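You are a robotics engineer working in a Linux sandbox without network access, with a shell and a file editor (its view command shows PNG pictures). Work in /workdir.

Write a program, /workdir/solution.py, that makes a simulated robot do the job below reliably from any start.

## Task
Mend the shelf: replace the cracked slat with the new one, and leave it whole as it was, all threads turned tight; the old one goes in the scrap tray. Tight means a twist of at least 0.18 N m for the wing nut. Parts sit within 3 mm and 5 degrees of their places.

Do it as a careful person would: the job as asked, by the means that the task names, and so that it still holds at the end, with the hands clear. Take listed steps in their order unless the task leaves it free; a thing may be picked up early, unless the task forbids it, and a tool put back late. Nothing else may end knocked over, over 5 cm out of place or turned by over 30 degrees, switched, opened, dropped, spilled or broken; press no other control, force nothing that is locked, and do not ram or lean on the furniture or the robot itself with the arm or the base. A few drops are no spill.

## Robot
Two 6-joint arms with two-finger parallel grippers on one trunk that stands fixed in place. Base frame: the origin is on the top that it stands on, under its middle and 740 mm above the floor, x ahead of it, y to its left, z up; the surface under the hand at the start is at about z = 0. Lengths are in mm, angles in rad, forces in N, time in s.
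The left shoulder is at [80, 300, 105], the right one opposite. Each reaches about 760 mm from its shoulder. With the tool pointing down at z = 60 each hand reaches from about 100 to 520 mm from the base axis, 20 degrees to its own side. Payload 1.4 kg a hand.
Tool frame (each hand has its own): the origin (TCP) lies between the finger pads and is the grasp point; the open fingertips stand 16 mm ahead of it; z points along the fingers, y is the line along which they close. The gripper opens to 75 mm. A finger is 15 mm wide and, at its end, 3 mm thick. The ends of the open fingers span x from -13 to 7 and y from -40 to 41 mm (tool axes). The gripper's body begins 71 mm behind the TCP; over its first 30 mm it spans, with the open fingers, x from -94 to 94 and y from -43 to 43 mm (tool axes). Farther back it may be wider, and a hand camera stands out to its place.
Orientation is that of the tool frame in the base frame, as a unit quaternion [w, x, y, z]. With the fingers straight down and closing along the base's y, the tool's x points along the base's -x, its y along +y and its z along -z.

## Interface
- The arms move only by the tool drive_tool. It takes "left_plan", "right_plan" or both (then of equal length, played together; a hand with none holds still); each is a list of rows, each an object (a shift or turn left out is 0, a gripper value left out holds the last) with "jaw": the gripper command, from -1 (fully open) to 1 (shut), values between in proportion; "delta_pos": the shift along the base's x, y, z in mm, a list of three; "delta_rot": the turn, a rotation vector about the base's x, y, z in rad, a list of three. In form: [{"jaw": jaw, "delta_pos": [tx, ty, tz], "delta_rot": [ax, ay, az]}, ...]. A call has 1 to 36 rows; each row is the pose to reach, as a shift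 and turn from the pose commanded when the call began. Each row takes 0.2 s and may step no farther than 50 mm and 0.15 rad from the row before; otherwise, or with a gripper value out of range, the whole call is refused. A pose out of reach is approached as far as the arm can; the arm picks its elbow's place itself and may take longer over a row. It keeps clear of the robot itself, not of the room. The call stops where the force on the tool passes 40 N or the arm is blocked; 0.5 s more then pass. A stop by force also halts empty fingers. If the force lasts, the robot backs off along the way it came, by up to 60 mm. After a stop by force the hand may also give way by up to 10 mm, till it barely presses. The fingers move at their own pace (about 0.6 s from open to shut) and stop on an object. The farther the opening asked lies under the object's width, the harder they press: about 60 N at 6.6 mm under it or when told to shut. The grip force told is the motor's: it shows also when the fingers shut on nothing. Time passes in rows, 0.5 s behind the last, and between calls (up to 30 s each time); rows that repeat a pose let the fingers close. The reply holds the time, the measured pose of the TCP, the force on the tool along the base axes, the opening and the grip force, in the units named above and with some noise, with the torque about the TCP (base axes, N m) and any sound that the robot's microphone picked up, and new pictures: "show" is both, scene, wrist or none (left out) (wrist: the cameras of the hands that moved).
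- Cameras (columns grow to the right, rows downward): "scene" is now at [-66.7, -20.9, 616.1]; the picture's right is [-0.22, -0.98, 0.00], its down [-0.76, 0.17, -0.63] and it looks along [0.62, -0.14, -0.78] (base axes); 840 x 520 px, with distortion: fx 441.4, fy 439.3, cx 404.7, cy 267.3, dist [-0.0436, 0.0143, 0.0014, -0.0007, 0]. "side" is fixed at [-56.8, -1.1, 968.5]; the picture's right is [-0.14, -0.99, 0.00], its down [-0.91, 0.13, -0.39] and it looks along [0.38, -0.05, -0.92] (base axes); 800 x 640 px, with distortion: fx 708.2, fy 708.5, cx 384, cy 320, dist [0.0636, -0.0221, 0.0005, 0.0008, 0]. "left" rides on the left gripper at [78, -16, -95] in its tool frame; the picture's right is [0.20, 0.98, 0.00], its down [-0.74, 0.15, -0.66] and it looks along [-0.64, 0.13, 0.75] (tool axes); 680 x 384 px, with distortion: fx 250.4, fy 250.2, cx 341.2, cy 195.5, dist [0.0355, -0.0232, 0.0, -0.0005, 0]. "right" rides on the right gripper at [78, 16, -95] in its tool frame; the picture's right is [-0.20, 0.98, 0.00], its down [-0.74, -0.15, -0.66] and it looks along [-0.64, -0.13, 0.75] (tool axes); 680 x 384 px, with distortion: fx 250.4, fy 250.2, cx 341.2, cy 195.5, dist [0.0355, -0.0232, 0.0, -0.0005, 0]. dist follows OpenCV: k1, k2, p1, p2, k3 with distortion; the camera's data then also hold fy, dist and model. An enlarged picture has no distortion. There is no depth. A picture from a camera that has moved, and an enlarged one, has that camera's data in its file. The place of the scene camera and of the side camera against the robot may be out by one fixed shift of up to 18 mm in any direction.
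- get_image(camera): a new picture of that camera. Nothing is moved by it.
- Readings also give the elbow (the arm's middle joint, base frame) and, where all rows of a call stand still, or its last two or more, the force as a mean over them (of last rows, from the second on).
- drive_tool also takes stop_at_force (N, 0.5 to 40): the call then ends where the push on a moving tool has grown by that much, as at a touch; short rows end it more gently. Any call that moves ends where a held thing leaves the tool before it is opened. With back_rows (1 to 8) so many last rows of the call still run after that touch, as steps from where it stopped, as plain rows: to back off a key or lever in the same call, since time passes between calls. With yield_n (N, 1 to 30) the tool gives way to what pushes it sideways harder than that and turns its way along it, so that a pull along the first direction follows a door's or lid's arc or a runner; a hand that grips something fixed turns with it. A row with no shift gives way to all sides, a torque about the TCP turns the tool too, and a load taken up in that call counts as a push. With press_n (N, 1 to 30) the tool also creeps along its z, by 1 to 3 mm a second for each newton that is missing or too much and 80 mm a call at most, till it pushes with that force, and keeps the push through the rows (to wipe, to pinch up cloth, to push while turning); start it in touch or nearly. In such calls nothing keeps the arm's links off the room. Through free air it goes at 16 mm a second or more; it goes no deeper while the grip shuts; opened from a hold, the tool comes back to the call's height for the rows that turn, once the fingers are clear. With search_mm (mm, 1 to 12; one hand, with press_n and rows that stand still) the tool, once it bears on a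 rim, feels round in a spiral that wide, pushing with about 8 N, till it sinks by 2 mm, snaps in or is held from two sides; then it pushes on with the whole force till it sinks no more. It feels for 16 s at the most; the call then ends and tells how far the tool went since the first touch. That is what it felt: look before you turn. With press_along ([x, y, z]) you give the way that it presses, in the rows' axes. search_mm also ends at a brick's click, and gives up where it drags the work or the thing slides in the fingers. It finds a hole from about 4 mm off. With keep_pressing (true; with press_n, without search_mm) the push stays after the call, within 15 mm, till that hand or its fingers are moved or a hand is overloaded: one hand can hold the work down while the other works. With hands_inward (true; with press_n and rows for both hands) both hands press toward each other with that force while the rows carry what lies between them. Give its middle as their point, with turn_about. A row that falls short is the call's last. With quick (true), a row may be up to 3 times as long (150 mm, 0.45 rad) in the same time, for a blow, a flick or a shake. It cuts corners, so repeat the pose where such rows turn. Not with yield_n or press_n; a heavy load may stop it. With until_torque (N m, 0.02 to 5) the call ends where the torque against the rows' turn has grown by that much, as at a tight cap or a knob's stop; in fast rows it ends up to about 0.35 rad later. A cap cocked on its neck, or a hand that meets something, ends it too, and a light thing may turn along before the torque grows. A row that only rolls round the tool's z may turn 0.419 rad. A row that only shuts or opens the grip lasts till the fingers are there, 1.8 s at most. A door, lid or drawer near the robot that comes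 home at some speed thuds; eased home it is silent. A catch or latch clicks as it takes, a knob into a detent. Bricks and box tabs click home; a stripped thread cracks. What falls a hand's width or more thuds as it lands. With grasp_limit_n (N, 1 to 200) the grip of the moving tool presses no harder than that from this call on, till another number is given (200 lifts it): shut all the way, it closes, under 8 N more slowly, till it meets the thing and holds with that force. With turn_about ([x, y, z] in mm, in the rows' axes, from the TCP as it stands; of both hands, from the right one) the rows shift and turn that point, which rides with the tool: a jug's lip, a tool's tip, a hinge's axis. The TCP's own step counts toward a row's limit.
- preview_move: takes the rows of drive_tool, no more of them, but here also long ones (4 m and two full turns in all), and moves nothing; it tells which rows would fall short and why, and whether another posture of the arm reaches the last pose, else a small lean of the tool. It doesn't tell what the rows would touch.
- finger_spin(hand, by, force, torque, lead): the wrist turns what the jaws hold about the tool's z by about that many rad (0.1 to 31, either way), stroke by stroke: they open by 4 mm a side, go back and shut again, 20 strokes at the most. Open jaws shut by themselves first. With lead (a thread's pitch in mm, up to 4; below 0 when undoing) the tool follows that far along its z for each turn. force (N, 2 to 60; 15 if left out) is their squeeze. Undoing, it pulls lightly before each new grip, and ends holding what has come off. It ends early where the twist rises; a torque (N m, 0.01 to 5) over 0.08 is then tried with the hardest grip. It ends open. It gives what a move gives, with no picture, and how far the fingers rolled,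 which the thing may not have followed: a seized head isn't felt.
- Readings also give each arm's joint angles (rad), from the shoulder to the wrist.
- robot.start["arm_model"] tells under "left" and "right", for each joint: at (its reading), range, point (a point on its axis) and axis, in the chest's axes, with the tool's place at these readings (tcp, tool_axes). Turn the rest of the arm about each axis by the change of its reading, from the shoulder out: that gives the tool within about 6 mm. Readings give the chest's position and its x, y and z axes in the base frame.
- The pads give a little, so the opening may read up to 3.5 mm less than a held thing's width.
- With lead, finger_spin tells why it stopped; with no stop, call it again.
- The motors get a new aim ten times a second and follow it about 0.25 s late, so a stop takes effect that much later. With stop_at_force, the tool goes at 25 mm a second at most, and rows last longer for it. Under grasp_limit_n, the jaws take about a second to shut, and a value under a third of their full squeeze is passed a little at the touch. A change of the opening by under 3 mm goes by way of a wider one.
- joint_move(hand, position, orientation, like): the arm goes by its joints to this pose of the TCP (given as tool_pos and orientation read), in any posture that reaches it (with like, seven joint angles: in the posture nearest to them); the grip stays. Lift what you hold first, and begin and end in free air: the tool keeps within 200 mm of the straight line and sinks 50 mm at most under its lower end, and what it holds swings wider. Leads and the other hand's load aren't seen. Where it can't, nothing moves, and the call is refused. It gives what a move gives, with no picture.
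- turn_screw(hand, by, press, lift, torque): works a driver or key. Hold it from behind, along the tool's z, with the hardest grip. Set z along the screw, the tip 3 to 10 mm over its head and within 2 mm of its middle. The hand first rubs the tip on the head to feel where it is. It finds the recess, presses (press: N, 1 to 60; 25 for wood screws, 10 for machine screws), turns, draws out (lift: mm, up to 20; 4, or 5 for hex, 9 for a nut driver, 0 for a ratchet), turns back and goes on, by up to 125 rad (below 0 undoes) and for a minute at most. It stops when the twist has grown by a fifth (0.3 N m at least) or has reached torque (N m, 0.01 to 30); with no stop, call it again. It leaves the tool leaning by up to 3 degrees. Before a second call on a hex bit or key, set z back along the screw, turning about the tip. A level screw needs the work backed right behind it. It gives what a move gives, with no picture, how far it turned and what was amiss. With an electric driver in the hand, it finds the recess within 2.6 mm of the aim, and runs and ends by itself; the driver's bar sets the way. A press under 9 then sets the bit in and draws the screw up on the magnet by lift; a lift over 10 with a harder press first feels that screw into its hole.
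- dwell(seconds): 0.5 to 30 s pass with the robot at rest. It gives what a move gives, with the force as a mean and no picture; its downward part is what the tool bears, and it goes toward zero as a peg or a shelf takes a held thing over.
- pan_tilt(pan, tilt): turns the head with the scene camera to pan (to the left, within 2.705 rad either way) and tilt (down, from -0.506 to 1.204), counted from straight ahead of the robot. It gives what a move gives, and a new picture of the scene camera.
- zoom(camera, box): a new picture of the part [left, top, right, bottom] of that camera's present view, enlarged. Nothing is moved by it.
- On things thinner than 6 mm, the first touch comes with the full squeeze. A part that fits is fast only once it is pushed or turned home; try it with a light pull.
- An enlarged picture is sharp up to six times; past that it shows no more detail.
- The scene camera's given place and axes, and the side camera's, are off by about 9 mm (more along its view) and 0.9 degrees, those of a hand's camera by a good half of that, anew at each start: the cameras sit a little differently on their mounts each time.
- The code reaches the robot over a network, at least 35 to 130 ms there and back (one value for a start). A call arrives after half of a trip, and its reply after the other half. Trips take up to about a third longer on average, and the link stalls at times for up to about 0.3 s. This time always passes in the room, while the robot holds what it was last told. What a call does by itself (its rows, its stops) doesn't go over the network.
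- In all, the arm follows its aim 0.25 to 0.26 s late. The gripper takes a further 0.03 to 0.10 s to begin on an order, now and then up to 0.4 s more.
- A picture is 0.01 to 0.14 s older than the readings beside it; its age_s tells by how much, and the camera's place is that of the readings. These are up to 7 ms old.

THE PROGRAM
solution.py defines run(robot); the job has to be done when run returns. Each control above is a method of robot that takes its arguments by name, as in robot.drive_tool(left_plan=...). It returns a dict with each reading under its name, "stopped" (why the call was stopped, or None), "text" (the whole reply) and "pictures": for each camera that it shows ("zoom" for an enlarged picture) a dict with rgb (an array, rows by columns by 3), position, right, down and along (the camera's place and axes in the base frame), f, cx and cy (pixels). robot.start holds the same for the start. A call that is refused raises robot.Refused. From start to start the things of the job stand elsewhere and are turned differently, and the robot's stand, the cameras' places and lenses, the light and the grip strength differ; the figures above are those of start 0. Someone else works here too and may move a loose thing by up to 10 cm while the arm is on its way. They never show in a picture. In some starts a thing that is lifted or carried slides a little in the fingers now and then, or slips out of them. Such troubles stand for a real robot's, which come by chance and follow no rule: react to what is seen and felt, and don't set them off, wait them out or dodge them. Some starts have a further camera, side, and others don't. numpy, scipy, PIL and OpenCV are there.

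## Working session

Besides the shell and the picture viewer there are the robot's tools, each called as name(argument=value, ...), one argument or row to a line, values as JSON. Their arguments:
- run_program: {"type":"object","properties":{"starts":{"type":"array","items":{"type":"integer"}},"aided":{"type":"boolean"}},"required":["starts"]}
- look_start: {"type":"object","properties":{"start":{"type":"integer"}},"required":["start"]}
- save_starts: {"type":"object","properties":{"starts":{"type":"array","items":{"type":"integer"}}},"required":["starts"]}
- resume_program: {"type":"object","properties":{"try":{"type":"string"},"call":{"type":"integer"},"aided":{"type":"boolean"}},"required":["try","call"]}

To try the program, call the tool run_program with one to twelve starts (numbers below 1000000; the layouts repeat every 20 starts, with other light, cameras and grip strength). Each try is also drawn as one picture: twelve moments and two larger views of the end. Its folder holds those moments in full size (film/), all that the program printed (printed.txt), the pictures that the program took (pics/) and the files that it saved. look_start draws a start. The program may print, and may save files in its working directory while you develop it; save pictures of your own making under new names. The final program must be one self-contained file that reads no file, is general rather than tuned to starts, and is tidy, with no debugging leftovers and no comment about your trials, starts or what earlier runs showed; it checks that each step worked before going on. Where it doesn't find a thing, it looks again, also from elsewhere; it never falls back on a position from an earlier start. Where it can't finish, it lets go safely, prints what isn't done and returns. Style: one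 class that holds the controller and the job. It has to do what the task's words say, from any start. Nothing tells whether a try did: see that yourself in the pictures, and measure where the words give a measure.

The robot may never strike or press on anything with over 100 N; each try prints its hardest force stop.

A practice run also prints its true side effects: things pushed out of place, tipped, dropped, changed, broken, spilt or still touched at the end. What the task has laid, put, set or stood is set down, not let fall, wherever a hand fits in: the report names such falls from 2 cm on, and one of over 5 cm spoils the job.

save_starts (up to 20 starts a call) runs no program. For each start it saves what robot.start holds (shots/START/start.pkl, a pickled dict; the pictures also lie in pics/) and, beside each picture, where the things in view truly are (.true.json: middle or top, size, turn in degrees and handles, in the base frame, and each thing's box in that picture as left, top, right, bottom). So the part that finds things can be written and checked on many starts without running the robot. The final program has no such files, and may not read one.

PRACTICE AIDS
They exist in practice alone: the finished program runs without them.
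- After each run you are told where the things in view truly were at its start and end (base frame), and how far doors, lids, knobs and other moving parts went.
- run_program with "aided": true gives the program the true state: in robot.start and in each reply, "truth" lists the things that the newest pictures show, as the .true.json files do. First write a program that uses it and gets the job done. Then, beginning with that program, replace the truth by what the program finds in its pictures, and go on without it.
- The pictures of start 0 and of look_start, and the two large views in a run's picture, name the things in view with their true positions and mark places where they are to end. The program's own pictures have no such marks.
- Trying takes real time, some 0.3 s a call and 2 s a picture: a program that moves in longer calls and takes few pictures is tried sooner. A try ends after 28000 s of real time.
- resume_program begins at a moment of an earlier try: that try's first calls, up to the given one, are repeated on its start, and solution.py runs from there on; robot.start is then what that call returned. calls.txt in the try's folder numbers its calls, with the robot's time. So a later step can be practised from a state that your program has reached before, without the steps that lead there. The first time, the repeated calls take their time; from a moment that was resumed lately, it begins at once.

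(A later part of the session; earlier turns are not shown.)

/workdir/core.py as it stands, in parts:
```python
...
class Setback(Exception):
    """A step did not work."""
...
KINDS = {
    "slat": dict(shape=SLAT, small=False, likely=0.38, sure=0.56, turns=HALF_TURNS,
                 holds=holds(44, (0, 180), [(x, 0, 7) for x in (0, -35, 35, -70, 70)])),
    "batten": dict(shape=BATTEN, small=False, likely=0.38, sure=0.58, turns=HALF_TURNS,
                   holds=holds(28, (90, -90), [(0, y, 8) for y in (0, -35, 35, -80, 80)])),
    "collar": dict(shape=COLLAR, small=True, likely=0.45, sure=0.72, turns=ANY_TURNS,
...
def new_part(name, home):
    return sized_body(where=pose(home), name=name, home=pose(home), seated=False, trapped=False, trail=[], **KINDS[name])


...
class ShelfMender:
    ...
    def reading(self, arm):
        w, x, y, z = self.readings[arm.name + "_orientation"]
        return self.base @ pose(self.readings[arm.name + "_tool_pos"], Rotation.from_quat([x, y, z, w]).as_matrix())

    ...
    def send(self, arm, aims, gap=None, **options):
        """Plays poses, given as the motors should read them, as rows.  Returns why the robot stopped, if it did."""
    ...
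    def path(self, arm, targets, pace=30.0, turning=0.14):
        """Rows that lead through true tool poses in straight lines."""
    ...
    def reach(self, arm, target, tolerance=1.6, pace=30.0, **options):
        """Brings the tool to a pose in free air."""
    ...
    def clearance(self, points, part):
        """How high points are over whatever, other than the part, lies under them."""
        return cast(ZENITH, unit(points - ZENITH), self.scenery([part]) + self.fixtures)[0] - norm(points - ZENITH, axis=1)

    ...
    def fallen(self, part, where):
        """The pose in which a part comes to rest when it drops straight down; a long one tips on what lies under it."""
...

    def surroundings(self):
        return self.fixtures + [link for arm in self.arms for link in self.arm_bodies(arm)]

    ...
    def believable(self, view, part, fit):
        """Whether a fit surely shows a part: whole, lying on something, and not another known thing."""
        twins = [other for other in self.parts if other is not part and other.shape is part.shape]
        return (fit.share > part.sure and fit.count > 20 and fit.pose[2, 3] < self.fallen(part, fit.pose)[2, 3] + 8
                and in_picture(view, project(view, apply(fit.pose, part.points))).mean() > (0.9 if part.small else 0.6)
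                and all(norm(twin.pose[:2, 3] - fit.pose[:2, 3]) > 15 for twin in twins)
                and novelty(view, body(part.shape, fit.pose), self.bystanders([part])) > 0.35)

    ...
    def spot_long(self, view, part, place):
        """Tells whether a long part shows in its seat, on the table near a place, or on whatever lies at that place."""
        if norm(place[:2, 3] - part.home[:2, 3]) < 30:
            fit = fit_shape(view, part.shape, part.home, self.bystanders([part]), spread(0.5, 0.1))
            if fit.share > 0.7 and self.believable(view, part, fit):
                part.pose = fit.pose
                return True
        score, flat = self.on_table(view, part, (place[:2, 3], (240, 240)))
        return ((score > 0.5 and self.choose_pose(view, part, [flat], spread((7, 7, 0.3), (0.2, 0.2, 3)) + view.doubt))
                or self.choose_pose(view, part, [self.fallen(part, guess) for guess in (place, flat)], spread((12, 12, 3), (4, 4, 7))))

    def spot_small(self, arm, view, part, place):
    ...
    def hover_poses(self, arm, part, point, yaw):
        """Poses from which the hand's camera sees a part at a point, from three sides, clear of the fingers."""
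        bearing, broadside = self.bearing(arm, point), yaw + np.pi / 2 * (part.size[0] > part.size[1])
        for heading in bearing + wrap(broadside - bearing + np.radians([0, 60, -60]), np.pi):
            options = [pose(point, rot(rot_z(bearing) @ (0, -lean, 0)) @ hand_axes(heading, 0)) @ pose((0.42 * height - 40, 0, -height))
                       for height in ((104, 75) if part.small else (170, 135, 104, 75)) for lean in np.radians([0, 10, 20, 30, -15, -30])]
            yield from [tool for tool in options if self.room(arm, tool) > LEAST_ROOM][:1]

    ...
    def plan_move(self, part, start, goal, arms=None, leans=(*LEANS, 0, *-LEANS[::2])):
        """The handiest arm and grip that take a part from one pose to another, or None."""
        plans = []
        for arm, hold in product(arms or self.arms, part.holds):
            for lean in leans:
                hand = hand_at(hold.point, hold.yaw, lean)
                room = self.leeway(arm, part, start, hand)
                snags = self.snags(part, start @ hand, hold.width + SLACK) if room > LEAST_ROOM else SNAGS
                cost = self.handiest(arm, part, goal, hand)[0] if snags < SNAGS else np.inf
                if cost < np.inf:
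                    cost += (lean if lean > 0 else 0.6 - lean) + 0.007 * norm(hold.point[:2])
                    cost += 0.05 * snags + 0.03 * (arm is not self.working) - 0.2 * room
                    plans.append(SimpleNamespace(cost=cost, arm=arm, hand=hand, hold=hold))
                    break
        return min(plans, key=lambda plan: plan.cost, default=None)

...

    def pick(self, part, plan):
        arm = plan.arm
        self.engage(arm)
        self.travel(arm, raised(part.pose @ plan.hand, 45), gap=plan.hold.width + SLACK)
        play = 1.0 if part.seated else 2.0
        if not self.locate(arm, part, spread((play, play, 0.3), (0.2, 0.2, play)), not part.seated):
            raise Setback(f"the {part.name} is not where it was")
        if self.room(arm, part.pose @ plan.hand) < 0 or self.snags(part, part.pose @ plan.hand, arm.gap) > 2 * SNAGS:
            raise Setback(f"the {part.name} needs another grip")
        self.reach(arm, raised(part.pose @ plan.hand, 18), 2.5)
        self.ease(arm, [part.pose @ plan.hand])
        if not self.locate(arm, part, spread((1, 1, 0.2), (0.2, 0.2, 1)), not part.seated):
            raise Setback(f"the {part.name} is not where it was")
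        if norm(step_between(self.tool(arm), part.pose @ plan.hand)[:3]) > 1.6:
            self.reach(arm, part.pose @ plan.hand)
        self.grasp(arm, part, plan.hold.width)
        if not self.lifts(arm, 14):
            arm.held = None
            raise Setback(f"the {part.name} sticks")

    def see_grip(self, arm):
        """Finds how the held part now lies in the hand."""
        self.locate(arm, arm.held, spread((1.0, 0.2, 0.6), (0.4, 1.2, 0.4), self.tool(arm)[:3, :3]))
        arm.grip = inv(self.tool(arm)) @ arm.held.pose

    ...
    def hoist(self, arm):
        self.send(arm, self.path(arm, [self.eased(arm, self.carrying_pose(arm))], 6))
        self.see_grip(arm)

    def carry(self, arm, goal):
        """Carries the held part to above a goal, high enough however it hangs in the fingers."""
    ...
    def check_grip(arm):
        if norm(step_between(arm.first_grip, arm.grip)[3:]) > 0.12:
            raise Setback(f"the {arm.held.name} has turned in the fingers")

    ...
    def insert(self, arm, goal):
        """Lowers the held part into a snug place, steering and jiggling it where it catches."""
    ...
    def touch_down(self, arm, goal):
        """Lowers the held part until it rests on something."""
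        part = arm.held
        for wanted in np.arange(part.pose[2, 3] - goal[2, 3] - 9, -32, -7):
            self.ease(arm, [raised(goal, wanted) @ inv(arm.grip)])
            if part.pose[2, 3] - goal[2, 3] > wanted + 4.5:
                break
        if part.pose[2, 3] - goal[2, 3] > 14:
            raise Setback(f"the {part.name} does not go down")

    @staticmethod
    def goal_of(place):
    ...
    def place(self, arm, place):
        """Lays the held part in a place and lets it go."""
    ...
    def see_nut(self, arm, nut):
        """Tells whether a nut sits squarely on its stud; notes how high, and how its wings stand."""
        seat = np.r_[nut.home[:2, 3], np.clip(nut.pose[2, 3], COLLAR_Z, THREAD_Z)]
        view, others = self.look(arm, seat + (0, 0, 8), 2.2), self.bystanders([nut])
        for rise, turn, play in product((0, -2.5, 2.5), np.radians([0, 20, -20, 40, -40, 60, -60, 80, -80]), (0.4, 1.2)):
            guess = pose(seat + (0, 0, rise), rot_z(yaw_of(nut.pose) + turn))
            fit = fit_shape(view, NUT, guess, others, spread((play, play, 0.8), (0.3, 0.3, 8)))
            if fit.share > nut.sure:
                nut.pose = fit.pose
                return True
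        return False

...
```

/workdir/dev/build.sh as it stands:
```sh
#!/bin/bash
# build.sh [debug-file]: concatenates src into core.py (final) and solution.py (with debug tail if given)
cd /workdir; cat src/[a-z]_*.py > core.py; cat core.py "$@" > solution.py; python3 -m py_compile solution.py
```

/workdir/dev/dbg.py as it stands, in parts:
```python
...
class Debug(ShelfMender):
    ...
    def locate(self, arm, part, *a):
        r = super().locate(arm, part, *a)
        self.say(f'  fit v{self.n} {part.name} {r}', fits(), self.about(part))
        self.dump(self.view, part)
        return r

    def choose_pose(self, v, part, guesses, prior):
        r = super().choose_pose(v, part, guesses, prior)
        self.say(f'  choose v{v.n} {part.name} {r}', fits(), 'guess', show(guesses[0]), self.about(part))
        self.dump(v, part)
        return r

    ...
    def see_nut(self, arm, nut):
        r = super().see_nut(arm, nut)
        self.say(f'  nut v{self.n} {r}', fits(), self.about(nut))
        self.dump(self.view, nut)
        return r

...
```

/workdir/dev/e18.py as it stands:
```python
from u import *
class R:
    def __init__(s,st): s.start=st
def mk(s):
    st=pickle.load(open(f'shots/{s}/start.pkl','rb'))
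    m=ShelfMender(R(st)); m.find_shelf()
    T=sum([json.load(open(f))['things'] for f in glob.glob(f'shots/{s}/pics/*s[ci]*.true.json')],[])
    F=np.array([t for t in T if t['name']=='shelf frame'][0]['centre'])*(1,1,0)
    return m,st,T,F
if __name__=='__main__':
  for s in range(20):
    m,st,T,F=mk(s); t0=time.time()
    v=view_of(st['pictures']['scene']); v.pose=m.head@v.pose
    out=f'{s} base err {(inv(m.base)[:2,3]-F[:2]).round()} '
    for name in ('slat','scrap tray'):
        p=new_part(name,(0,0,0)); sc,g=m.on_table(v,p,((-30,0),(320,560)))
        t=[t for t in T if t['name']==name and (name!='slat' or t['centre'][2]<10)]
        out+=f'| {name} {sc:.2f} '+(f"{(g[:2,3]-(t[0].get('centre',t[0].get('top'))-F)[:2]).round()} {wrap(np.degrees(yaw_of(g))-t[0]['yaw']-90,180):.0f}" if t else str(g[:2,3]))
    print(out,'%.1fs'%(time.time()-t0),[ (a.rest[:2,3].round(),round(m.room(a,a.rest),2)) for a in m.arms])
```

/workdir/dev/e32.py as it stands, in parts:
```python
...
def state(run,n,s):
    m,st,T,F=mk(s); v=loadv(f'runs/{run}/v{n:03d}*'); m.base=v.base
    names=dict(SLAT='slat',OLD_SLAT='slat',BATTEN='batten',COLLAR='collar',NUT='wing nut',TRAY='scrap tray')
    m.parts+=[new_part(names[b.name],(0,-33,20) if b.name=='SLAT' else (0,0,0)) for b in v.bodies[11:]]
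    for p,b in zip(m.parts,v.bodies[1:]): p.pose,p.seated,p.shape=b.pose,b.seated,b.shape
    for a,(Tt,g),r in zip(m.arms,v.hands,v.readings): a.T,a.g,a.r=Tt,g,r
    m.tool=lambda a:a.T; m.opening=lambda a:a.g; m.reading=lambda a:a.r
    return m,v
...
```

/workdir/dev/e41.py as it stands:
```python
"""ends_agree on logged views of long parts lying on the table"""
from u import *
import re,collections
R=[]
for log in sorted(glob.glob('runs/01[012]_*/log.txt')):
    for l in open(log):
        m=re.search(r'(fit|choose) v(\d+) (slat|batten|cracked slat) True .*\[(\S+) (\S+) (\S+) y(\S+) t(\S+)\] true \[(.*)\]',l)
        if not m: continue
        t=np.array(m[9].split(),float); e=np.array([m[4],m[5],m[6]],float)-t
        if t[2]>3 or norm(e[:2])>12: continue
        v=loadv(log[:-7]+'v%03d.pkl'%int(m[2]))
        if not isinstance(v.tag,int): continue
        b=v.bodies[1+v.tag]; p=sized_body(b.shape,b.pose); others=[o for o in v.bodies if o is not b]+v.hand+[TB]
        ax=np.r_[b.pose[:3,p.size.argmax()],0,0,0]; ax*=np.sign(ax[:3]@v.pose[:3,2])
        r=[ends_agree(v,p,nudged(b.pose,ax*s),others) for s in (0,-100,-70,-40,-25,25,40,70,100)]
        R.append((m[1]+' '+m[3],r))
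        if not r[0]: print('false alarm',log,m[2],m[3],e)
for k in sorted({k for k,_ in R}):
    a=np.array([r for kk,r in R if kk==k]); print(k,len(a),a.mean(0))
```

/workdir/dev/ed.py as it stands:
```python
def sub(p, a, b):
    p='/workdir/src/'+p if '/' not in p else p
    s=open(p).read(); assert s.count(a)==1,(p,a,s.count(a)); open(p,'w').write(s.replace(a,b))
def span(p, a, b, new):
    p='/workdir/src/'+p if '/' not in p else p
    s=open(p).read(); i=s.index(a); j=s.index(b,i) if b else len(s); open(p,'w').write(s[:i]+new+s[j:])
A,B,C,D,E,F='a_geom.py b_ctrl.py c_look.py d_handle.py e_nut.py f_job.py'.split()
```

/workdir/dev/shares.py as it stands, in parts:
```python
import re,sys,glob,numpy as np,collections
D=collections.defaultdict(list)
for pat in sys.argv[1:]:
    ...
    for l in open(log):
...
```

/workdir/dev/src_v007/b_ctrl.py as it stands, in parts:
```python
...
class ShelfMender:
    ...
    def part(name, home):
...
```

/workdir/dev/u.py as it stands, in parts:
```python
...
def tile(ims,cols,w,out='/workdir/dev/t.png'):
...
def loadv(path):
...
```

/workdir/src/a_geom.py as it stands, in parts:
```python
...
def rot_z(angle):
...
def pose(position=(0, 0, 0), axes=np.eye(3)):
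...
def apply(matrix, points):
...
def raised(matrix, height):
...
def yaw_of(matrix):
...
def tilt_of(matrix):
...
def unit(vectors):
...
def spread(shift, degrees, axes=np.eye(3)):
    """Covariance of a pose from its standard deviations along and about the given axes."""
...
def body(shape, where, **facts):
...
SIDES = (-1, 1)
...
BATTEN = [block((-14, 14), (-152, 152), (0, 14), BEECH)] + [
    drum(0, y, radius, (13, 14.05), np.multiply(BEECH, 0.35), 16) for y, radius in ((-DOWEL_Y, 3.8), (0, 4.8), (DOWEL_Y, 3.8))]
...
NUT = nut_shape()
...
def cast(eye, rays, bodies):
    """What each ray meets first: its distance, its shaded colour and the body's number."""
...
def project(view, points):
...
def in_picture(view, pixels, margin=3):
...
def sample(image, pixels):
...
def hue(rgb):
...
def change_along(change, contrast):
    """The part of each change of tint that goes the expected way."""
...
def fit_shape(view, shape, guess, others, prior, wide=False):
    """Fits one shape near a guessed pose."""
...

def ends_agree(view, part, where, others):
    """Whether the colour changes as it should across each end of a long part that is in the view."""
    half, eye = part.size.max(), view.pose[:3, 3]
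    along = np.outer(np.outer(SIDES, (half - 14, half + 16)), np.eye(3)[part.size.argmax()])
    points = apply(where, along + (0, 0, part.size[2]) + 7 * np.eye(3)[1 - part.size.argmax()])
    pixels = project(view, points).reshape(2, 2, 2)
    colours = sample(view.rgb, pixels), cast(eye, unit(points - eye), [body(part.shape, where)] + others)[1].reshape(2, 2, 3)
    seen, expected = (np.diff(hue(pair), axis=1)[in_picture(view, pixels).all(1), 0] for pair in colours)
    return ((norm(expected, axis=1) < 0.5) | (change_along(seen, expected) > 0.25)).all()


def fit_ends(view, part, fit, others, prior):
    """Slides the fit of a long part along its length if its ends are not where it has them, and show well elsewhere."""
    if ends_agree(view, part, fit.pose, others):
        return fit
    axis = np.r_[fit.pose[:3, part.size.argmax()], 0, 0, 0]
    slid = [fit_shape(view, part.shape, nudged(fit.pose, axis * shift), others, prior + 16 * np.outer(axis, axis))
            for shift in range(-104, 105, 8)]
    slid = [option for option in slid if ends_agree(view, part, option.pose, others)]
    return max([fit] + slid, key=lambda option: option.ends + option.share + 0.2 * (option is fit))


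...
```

```bash
cd /workdir; cat > /tmp/p1.py <<'EOF'
import sys; sys.path.insert(0,'dev')
from ed import *
span(A,'def ends_agree(','def fit_ends(','''def ends_agree(view, part, where, others):
    """Whether the colour changes as it should across each end of a long part that is in the view."""
    half, axis, eye = part.size.max(), part.size.argmax(), view.pose[:3, 3]
    local = np.tile((7, 7, part.size[2]), (4, 1))
    local[:, axis] = np.outer(SIDES, (half - 14, half + 16)).ravel()
    points = apply(where, local)
    pixels = project(view, points).reshape(2, 2, 2)
    colours = sample(view.rgb, pixels), cast(eye, unit(points - eye), [body(part.shape, where)] + others)[1].reshape(2, 2, 3)
    seen, expected = (np.diff(hue(pairs), axis=1)[in_picture(view, pixels).all(1), 0] for pairs in colours)
    contrast = norm(expected, axis=1)
    return ((contrast < 0.28) | (change_along(seen, expected) > 0.3 * contrast)).all()


''')
sub(C,'''        twins = [other for other in self.parts if other is not part and other.shape is part.shape]
        return (fit.share > part.sure and fit.count > 20 and fit.pose[2, 3] < self.fallen(part, fit.pose)[2, 3] + 8
''','''        twins = [other for other in self.parts if other is not part and other.shape is part.shape]
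        rise = fit.pose[2, 3] - self.fallen(part, fit.pose)[2, 3]
        return (fit.share > part.sure and fit.count > 20 and rise < 8 and (part.small or not self.sunk(part, fit.pose))
''')
sub(C,'''    def surroundings(self):''','''    def sunk(self, part, where):
        """Whether a long part, at a pose, would run through something."""
        spine = np.outer(np.linspace(-0.85, 0.85, 40), part.size * (part.size == part.size.max())) + (0, 0, part.size[2])
        return (self.clearance(apply(where, spine), part) < -2).sum() > 3

    def surroundings(self):''')
sub(C,'''        rise = fit.pose[2, 3] - self.fallen(part, fit.pose)[2, 3]
        return (fit.share > part.sure and fit.count > 20 and rise < 8 and (part.small or not self.sunk(part, fit.pose))
''','''        return (fit.share > part.sure and fit.count > 20 and fit.pose[2, 3] < self.fallen(part, fit.pose)[2, 3] + 8
                and (part.small or not self.sunk(part, fit.pose))
''')
sub(E,'''        for rise, turn, play in product((0, -2.5, 2.5), np.radians([0, 20, -20, 40, -40, 60, -60, 80, -80]), (0.4, 1.2)):
            guess = pose(seat + (0, 0, rise), rot_z(yaw_of(nut.pose) + turn))
            fit = fit_shape(view, NUT, guess, others, spread((play, play, 0.8), (0.3, 0.3, 8)))
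''','''        near = product((0, -2.5, 2.5), np.radians([0, 20, -20, 40, -40, 60, -60, 80, -80]), (0.4, 1.2))
        for rise, turn, play in chain(near, product([0], np.radians([0, 30, -30, 60, -60, 90]), [2.5])):
            guess = pose(seat + (0, 0, rise), rot_z(yaw_of(nut.pose) + turn))
            fit = fit_shape(view, NUT, guess, others, spread((play, play, max(0.8, play - 0.5)), (0.3, 0.3, 8)), play > 2)
''')
sub(D,'''        """Lowers the held part until it rests on something."""''','''        """Lowers the held part until it rests on something, and takes most of the push off."""''')
sub(D,'''            raise Setback(f"the {part.name} does not go down")
''','''            raise Setback(f"the {part.name} does not go down")
        self.send(arm, [raised(arm.aim, max(0, self.reading(arm)[2, 3] - arm.aim[2, 3] - 2))])
''')
sub(D,'''            self.see_grip(arm)
            self.reach(arm, above @''','''            self.see_grip(arm)
            self.check_grip(arm)
            self.reach(arm, above @''')
EOF
python3 /tmp/p1.py; dev/build.sh dev/dbg.py; python3 dev/e41.py
cat > dev/e42.py <<'EOF'
from e32 import *
m,v=state('012_start36',136,16); p=m.parts[v.tag]; p.pose=loadv('runs/012_start36/v135.pkl').bodies[1+v.tag].pose
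m.look=lambda *a:v
print(m.locate(m.arms[0],p,spread((1,1,.2),(.2,.2,1)),True),p.pose[:3,3])
for s in (-90,-60,-30,30,60,90):
    p.pose=pose((s,0.066*s,0))@loadv('runs/012_start36/v135.pkl').bodies[1+v.tag].pose
    print(s,m.locate(m.arms[0],p,spread((1,1,.2),(.2,.2,1)),True),p.pose[:3,3])
for n,pl in ((142,(1.8,-33.4,17.7)),(143,(-81,-16,0)),(145,(-81,-21,0))):
    m,v=state('012_start36',n,16); p=m.parts[v.tag]; p.pose=pose(pl); t=time.time()
    print(m.spot_long(v,p,p.pose),p.name,p.pose[:3,3],np.degrees([yaw_of(p.pose),tilt_of(p.pose)]),time.time()-t)
for n in (230,240,242,244,246,249,252,254):
    m,v=state('012_start29',n,9); p=m.parts[v.tag]; m.look=lambda *a:v; t=time.time()
    print(m.see_nut(m.arms[0],p),p.pose[:3,3],np.degrees(yaw_of(p.pose)),time.time()-t)
EOF
python3 dev/e42.py; python3 dev/e32.py
```

```text
false alarm runs/011_start6/log.txt 149 slat [6.1 4.5 1.2]
choose cracked slat 1 [1. 0. 0. 0. 0. 0. 0. 0. 0.]
choose slat 32 [1. 0. 0. 0. 0. 0. 0. 0. 0.]
fit batten 122 [1.   0.   0.   0.   0.   0.08 0.1  0.18 0.03]
fit cracked slat 9 [1.   0.   0.   0.   0.11 0.   0.   0.   0.  ]
fit slat 58 [0.98 0.   0.   0.   0.02 0.02 0.02 0.   0.  ]
True [  54.65 -253.42   -2.53]
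-90 True [  48.97 -253.83   -2.51]
-60 True [  48.95 -253.82   -2.53]
-30 True [  48.65 -253.84   -2.47]
30 True [  49.16 -253.88   -2.51]
60 True [  48.94 -253.89   -2.47]
90 True [  46.91 -253.87   -1.68]
True slat [-81.98 -30.56  27.36] [-2.07 16.56] 1.4489505290985107
False slat [-81. -16.   0.] [0. 0.] 1.1255786418914795
False slat [-81. -21.   0.] [0. 0.] 0.9412064552307129
True [95.66 -0.67 53.73] 151.48626151014736 1.9248058795928955
True [95.86 -0.59 52.39] 150.84172205751966 1.6284840106964111
True [95.85 -0.48 52.52] 150.54027626814045 1.5227458477020264
True [95.81 -0.57 52.6 ] 150.76746455995627 1.553356409072876
True [95.74 -0.64 52.59] 150.83592111602837 1.554903507232666
True [95.94 -0.78 52.36] 150.90094860453 1.6880829334259033
True [95.67 -0.54 52.67] 151.13868349751678 1.599289894104004
True [95.94 -0.69 52.47] 150.35770871816197 1.5998835563659668
True collar [-245.19  -33.61   -0.23] 2.831002104064365 1.3433525562286377
True wing nut [94.54  0.52 61.68] 0.747801902999472 3.7078511714935303
[  1.81 -30.97  24.74] True slat [  1.2  -32.2   20.57] 2.8932279289263207 1.2872307300567627
[ -1.8  -31.27  81.25] True slat [  1.61 -33.04  19.54] 1.1444698125659218 1.2189953327178955
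[ -6.56 -33.43  20.68] True slat [ -0.   -33.08  20.01] 0.002604506442166738 0.20813727378845215
[-94.91   0.86  33.13] True batten [-94.95   0.94  33.18] 0.5683022688605406 1.8670647144317627
[ 46.28 380.94  -1.05] True scrap tray [ 11.58 388.42   8.36] 1.0179128000200268 4.158069610595703
[  6.62 378.19   0.99] True scrap tray [  6.62 378.34   0.77] 2.7889178222024436 2.6527676582336426
```

```bash
cd /workdir; cat > /tmp/p1.py <<'EOF'
import sys; sys.path.insert(0,'dev')
from ed import *
sub(B,'seated=False, trapped=False, trail=[], **KINDS[name])','seated=False, trapped=False,\n                      trail=[], failed_holds=[], **KINDS[name])')
sub(D,'''                    cost += 0.05 * snags + 0.03 * (arm is not self.working) - 0.2 * room
''','''                    cost += 0.05 * snags + 0.03 * (arm is not self.working) - 0.2 * room
                    cost += 0.15 * sum(hold is failed for failed in part.failed_holds)
''')
sub(D,'''    def pick(self, part, plan):
        arm = plan.arm
''','''    def pick(self, part, plan):
        """Looks at a part from above and from between the fingers, grips it and lifts it a little."""
        arm = plan.arm
        part.failed_holds.append(plan.hold)
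''')
sub(D,'''            raise Setback(f"the {part.name} sticks")
''','''            raise Setback(f"the {part.name} sticks")
        part.failed_holds.clear()
''')
sub(C,'''np.radians([0, 60, -60]), np.pi):''','''np.radians(np.roll([0, 60, -60], len(part.failed_holds) // 2)), np.pi):''')
sub(C,'''        return ((score > 0.5 and self.choose_pose(view, part, [flat], spread((7, 7, 0.3), (0.2, 0.2, 3)) + view.doubt))
                or self.choose_pose(view, part, [self.fallen(part, guess) for guess in (place, flat)], spread((12, 12, 3), (4, 4, 7))))
''','''        if score > 0.5 and self.choose_pose(view, part, [flat], spread((7, 7, 0.3), (0.2, 0.2, 3)) + view.doubt):
            return True
        slid = [part.home @ pose((shift, 0, 0)) for shift in (-75, -30, 30, 75) if part.shape is not BATTEN and off_seat < 110]
        return self.choose_pose(view, part, [self.fallen(part, guess) for guess in (place, flat, *slid)], spread((12, 12, 3), (4, 4, 7)))
''')
sub(C,'''        if norm(place[:2, 3] - part.home[:2, 3]) < 30:
''','''        off_seat = norm(place[:2, 3] - part.home[:2, 3])
        if off_seat < 30:
''')
EOF
python3 /tmp/p1.py; dev/build.sh dev/dbg.py; python3 dev/e42.py | sed -n 8,10p;  python3 dev/e32.py; time python3 dev/dry.py 0.25 21 24 2>&1 | tail -20
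```

```text
True slat [-81.98 -30.56  27.36] [-2.07 16.56] 2.4945197105407715
True slat [-81.66 -30.88  22.37] [-1.64 13.28] 2.3780646324157715
True slat [-81.23 -31.48  23.08] [-1.18 13.98] 2.690603017807007
True collar [-245.19  -33.61   -0.23] 2.831002104064365 1.3253822326660156
True wing nut [94.54  0.52 61.68] 0.747801902999472 4.2319700717926025
[  1.81 -30.97  24.74] True slat [  1.2  -32.2   20.57] 2.8932279289263207 2.7744569778442383
[ -1.8  -31.27  81.25] True slat [  1.61 -33.04  19.54] 1.1444698125659218 2.3285789489746094
[ -6.56 -33.43  20.68] True slat [ -0.   -33.08  20.01] 0.002604506442166738 0.22144293785095215
[-94.91   0.86  33.13] True batten [-94.95   0.94  33.18] 0.5683022688605406 2.246586561203003
[ 46.28 380.94  -1.05] True scrap tray [ 11.58 388.42   8.36] 1.0179128000200268 4.219412326812744
[  6.62 378.19   0.99] True scrap tray [  6.62 378.34   0.77] 2.7889178222024436 2.5955586433410645
== 21 25s The shelf is mended.
== 24 31s The shelf is mended.
real	0m59.717s
user	0m57.540s
sys	0m0.533s
```

```bash
cd /workdir; for r in runs/012_*; do echo "$r t=$(tail -1 $r/log.txt | cut -d' ' -f2) jig=$(grep -c '< jiggle' $r/log.txt) lookF=$(grep -c 'look v.*False' $r/log.txt) $(grep 'draw_tight True' $r/log.txt | sed 's/.*Tz/Tz/' | tr '\n' ' ')"; grep '!!' $r/log.txt | grep -v "torque against\|SETBACK" | cut -c1-170 | head -6; done; python3 dev/shares.py 012 | cut -c1-260
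```

```text
runs/012_start20 t=1946s jig=9 lookF=9 Tz 0.01 Tz -0.03 
557 1529s    !! drive_tool stopped in row 14 (right hand): the torque grew by the amount asked; the commanded pose is now the measured one []
691 1916s    !! drive_tool stopped in row 11 (right hand): the torque grew by the amount asked; the commanded pose is now the measured one []
runs/012_start21 t=2158s jig=3 lookF=7 Tz -0.01 Tz 0.06 
723 1768s    !! drive_tool stopped in row 12 (right hand): the torque grew by the amount asked; the commanded pose is now the measured one []
864 2131s    !! drive_tool stopped in row 6 (left hand): the torque grew by the amount asked; the commanded pose is now the measured one []
runs/012_start22 t=1940s jig=4 lookF=19 Tz 0.07 Tz 0.02 
591 1592s    !! drive_tool stopped in row 22 (right hand): the torque grew by the amount asked; the commanded pose is now the measured one []
696 1915s    !! drive_tool stopped in row 6 (right hand): the torque grew by the amount asked; the commanded pose is now the measured one []
runs/012_start23 t=2155s jig=8 lookF=10 Tz 0.09 Tz 0.02 
684 1776s    !! drive_tool stopped in row 10 (right hand): the torque grew by the amount asked; the commanded pose is now the measured one []
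819 2123s    !! drive_tool stopped in row 11 (right hand): the torque grew by the amount asked; the commanded pose is now the measured one []
runs/012_start24 t=1835s jig=5 lookF=19 Tz 0.02 Tz -0.02 
542 1470s    !! drive_tool stopped in row 19 (left hand): the torque grew by the amount asked; the commanded pose is now the measured one []
650 1798s    !! drive_tool stopped in row 19 (left hand): the torque grew by the amount asked; the commanded pose is now the measured one []
runs/012_start26 t=2261s jig=9 lookF=25 Tz 0.03 Tz 0.05 
226 648s    !! drive_tool stopped in row 34 (right hand): the held thing left the tool; the commanded pose is now the measured one []
684 1845s    !! drive_tool stopped in row 9 (right hand): the torque grew by the amount asked; the commanded pose is now the measured one []
836 2234s    !! drive_tool stopped in row 6 (right hand): the torque grew by the amount asked; the commanded pose is now the measured one []
runs/012_start28 t=2148s jig=3 lookF=7 Tz 0.07 Tz 0.05 
741 1804s    !! drive_tool stopped in row 5 (left hand): the torque grew by the amount asked; the commanded pose is now the measured one []
853 2116s    !! drive_tool stopped in row 10 (left hand): the torque grew by the amount asked; the commanded pose is now the measured one []
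runs/012_start29 t=3059s jig=8 lookF=11 Tz 0.03 Tz -0.08 
1157 2722s    !! drive_tool stopped in row 5 (right hand): the torque grew by the amount asked; the commanded pose is now the measured one []
1279 3032s    !! drive_tool stopped in row 11 (right hand): the torque grew by the amount asked; the commanded pose is now the measured one []
runs/012_start31 t=2180s jig=2 lookF=5 Tz -0.02 Tz 0.06 
768 1775s    !! drive_tool stopped in row 10 (left hand): the torque grew by the amount asked; the commanded pose is now the measured one []
908 2147s    !! drive_tool stopped in row 12 (right hand): the torque grew by the amount asked; the commanded pose is now the measured one []
runs/012_start32 t=2119s jig=3 lookF=10 Tz 0.02 Tz 0.07 
735 1800s    !! drive_tool stopped in row 3 (right hand): the torque grew by the amount asked; the commanded pose is now the measured one []
842 2090s    !! drive_tool stopped in row 10 (right hand): the torque grew by the amount asked; the commanded pose is now the measured one []
runs/012_start36 t=1303s jig=0 lookF=6 
runs/012_start39 t=2140s jig=7 lookF=15 Tz -0.03 Tz 0.00 
731 1749s    !! drive_tool stopped in row 10 (right hand): the torque grew by the amount asked; the commanded pose is now the measured one []
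858 2107s    !! drive_tool stopped in row 16 (right hand): the torque grew by the amount asked; the commanded pose is now the measured one []
fit batten 198 [0.58 0.63 0.76 0.82] low: [(0.57, 'T', '012_start39', '143'), (0.57, 'T', '012_start26', '126'), (0.58, 'T', '012_start29', '105')] far: []
fit batten table 68 [0.75 0.79 0.91 0.98] low: [(0.74, 'T', '012_start23', '143'), (0.75, 'T', '012_start31', '123'), (0.77, 'T', '012_start23', '142')] far: []
fit collar 198 [0.7  0.74 0.9  0.94] low: [(0.66, 'T', '012_start26', '111'), (0.67, 'T', '012_start22', '76'), (0.7, 'T', '012_start39', '94')] far: []
fit collar table 68 [0.71 0.8  0.87 0.93] low: [(0.68, 'T', '012_start24', '124'), (0.72, 'T', '012_start22', '137'), (0.78, 'T', '012_start21', '169')] far: []
fit cracked slat 74 [0.49 0.59 0.68 0.8 ] low: [(0.44, 'F', '012_start39', '117'), (0.51, 'T', '012_start26', '132'), (0.52, 'T', '012_start21', '136')] far: []
fit cracked slat table 3 [0.82 0.83 0.86 0.89] low: [(0.82, 'T', '012_start22', '101'), (0.89, 'T', '012_start22', '103'), (0.93, 'T', '012_start22', '102')] far: []
fit slat 56 [0.66 0.76 0.83 0.88] low: [(0.56, 'T', '012_start23', '132'), (0.75, 'T', '012_start22', '115'), (0.75, 'T', '012_start24', '105')] far: [(0.71, 'T', 79), (0.79, 'T', 80), (0.81, 'T', 65), (0.19, 'F', 65)]
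fit slat table 34 [0.75 0.8  0.86 0.88] low: [(0.74, 'T', '012_start20', '100'), (0.8, 'T', '012_start39', '123'), (0.81, 'T', '012_start20', '101')] far: [(0.91, 'T', 8), (0.8, 'T', 78), (0.43, 'F', 11), (0.52, 'F', 12), (0.48, 'F', 12), (0.46, 'F', 12), (0.4
fit wing nut 134 [0.74 0.81 0.9  0.94] low: [(0.67, 'T', '012_start39', '77'), (0.74, 'T', '012_start21', '198'), (0.75, 'T', '012_start31', '249')] far: []
fit wing nut table 75 [0.74 0.78 0.83 0.88] low: [(0.7, 'F', '012_start39', '224'), (0.76, 'T', '012_start21', '53'), (0.76, 'T', '012_start21', '62')] far: []
nut  1281 [0.79 0.84 0.9  0.93] low: [(0.56, 'F', '012_start29', '240'), (0.56, 'F', '012_start29', '246'), (0.56, 'F', '012_start29', '230')] far: []
```

```bash
cd /workdir; rm -rf dev/src_v013; cp -r src dev/src_v013; dev/build.sh dev/dbg.py; df -h . | tail -1
```

```text
/dev/vda        252G   14G   68G  17% /
```

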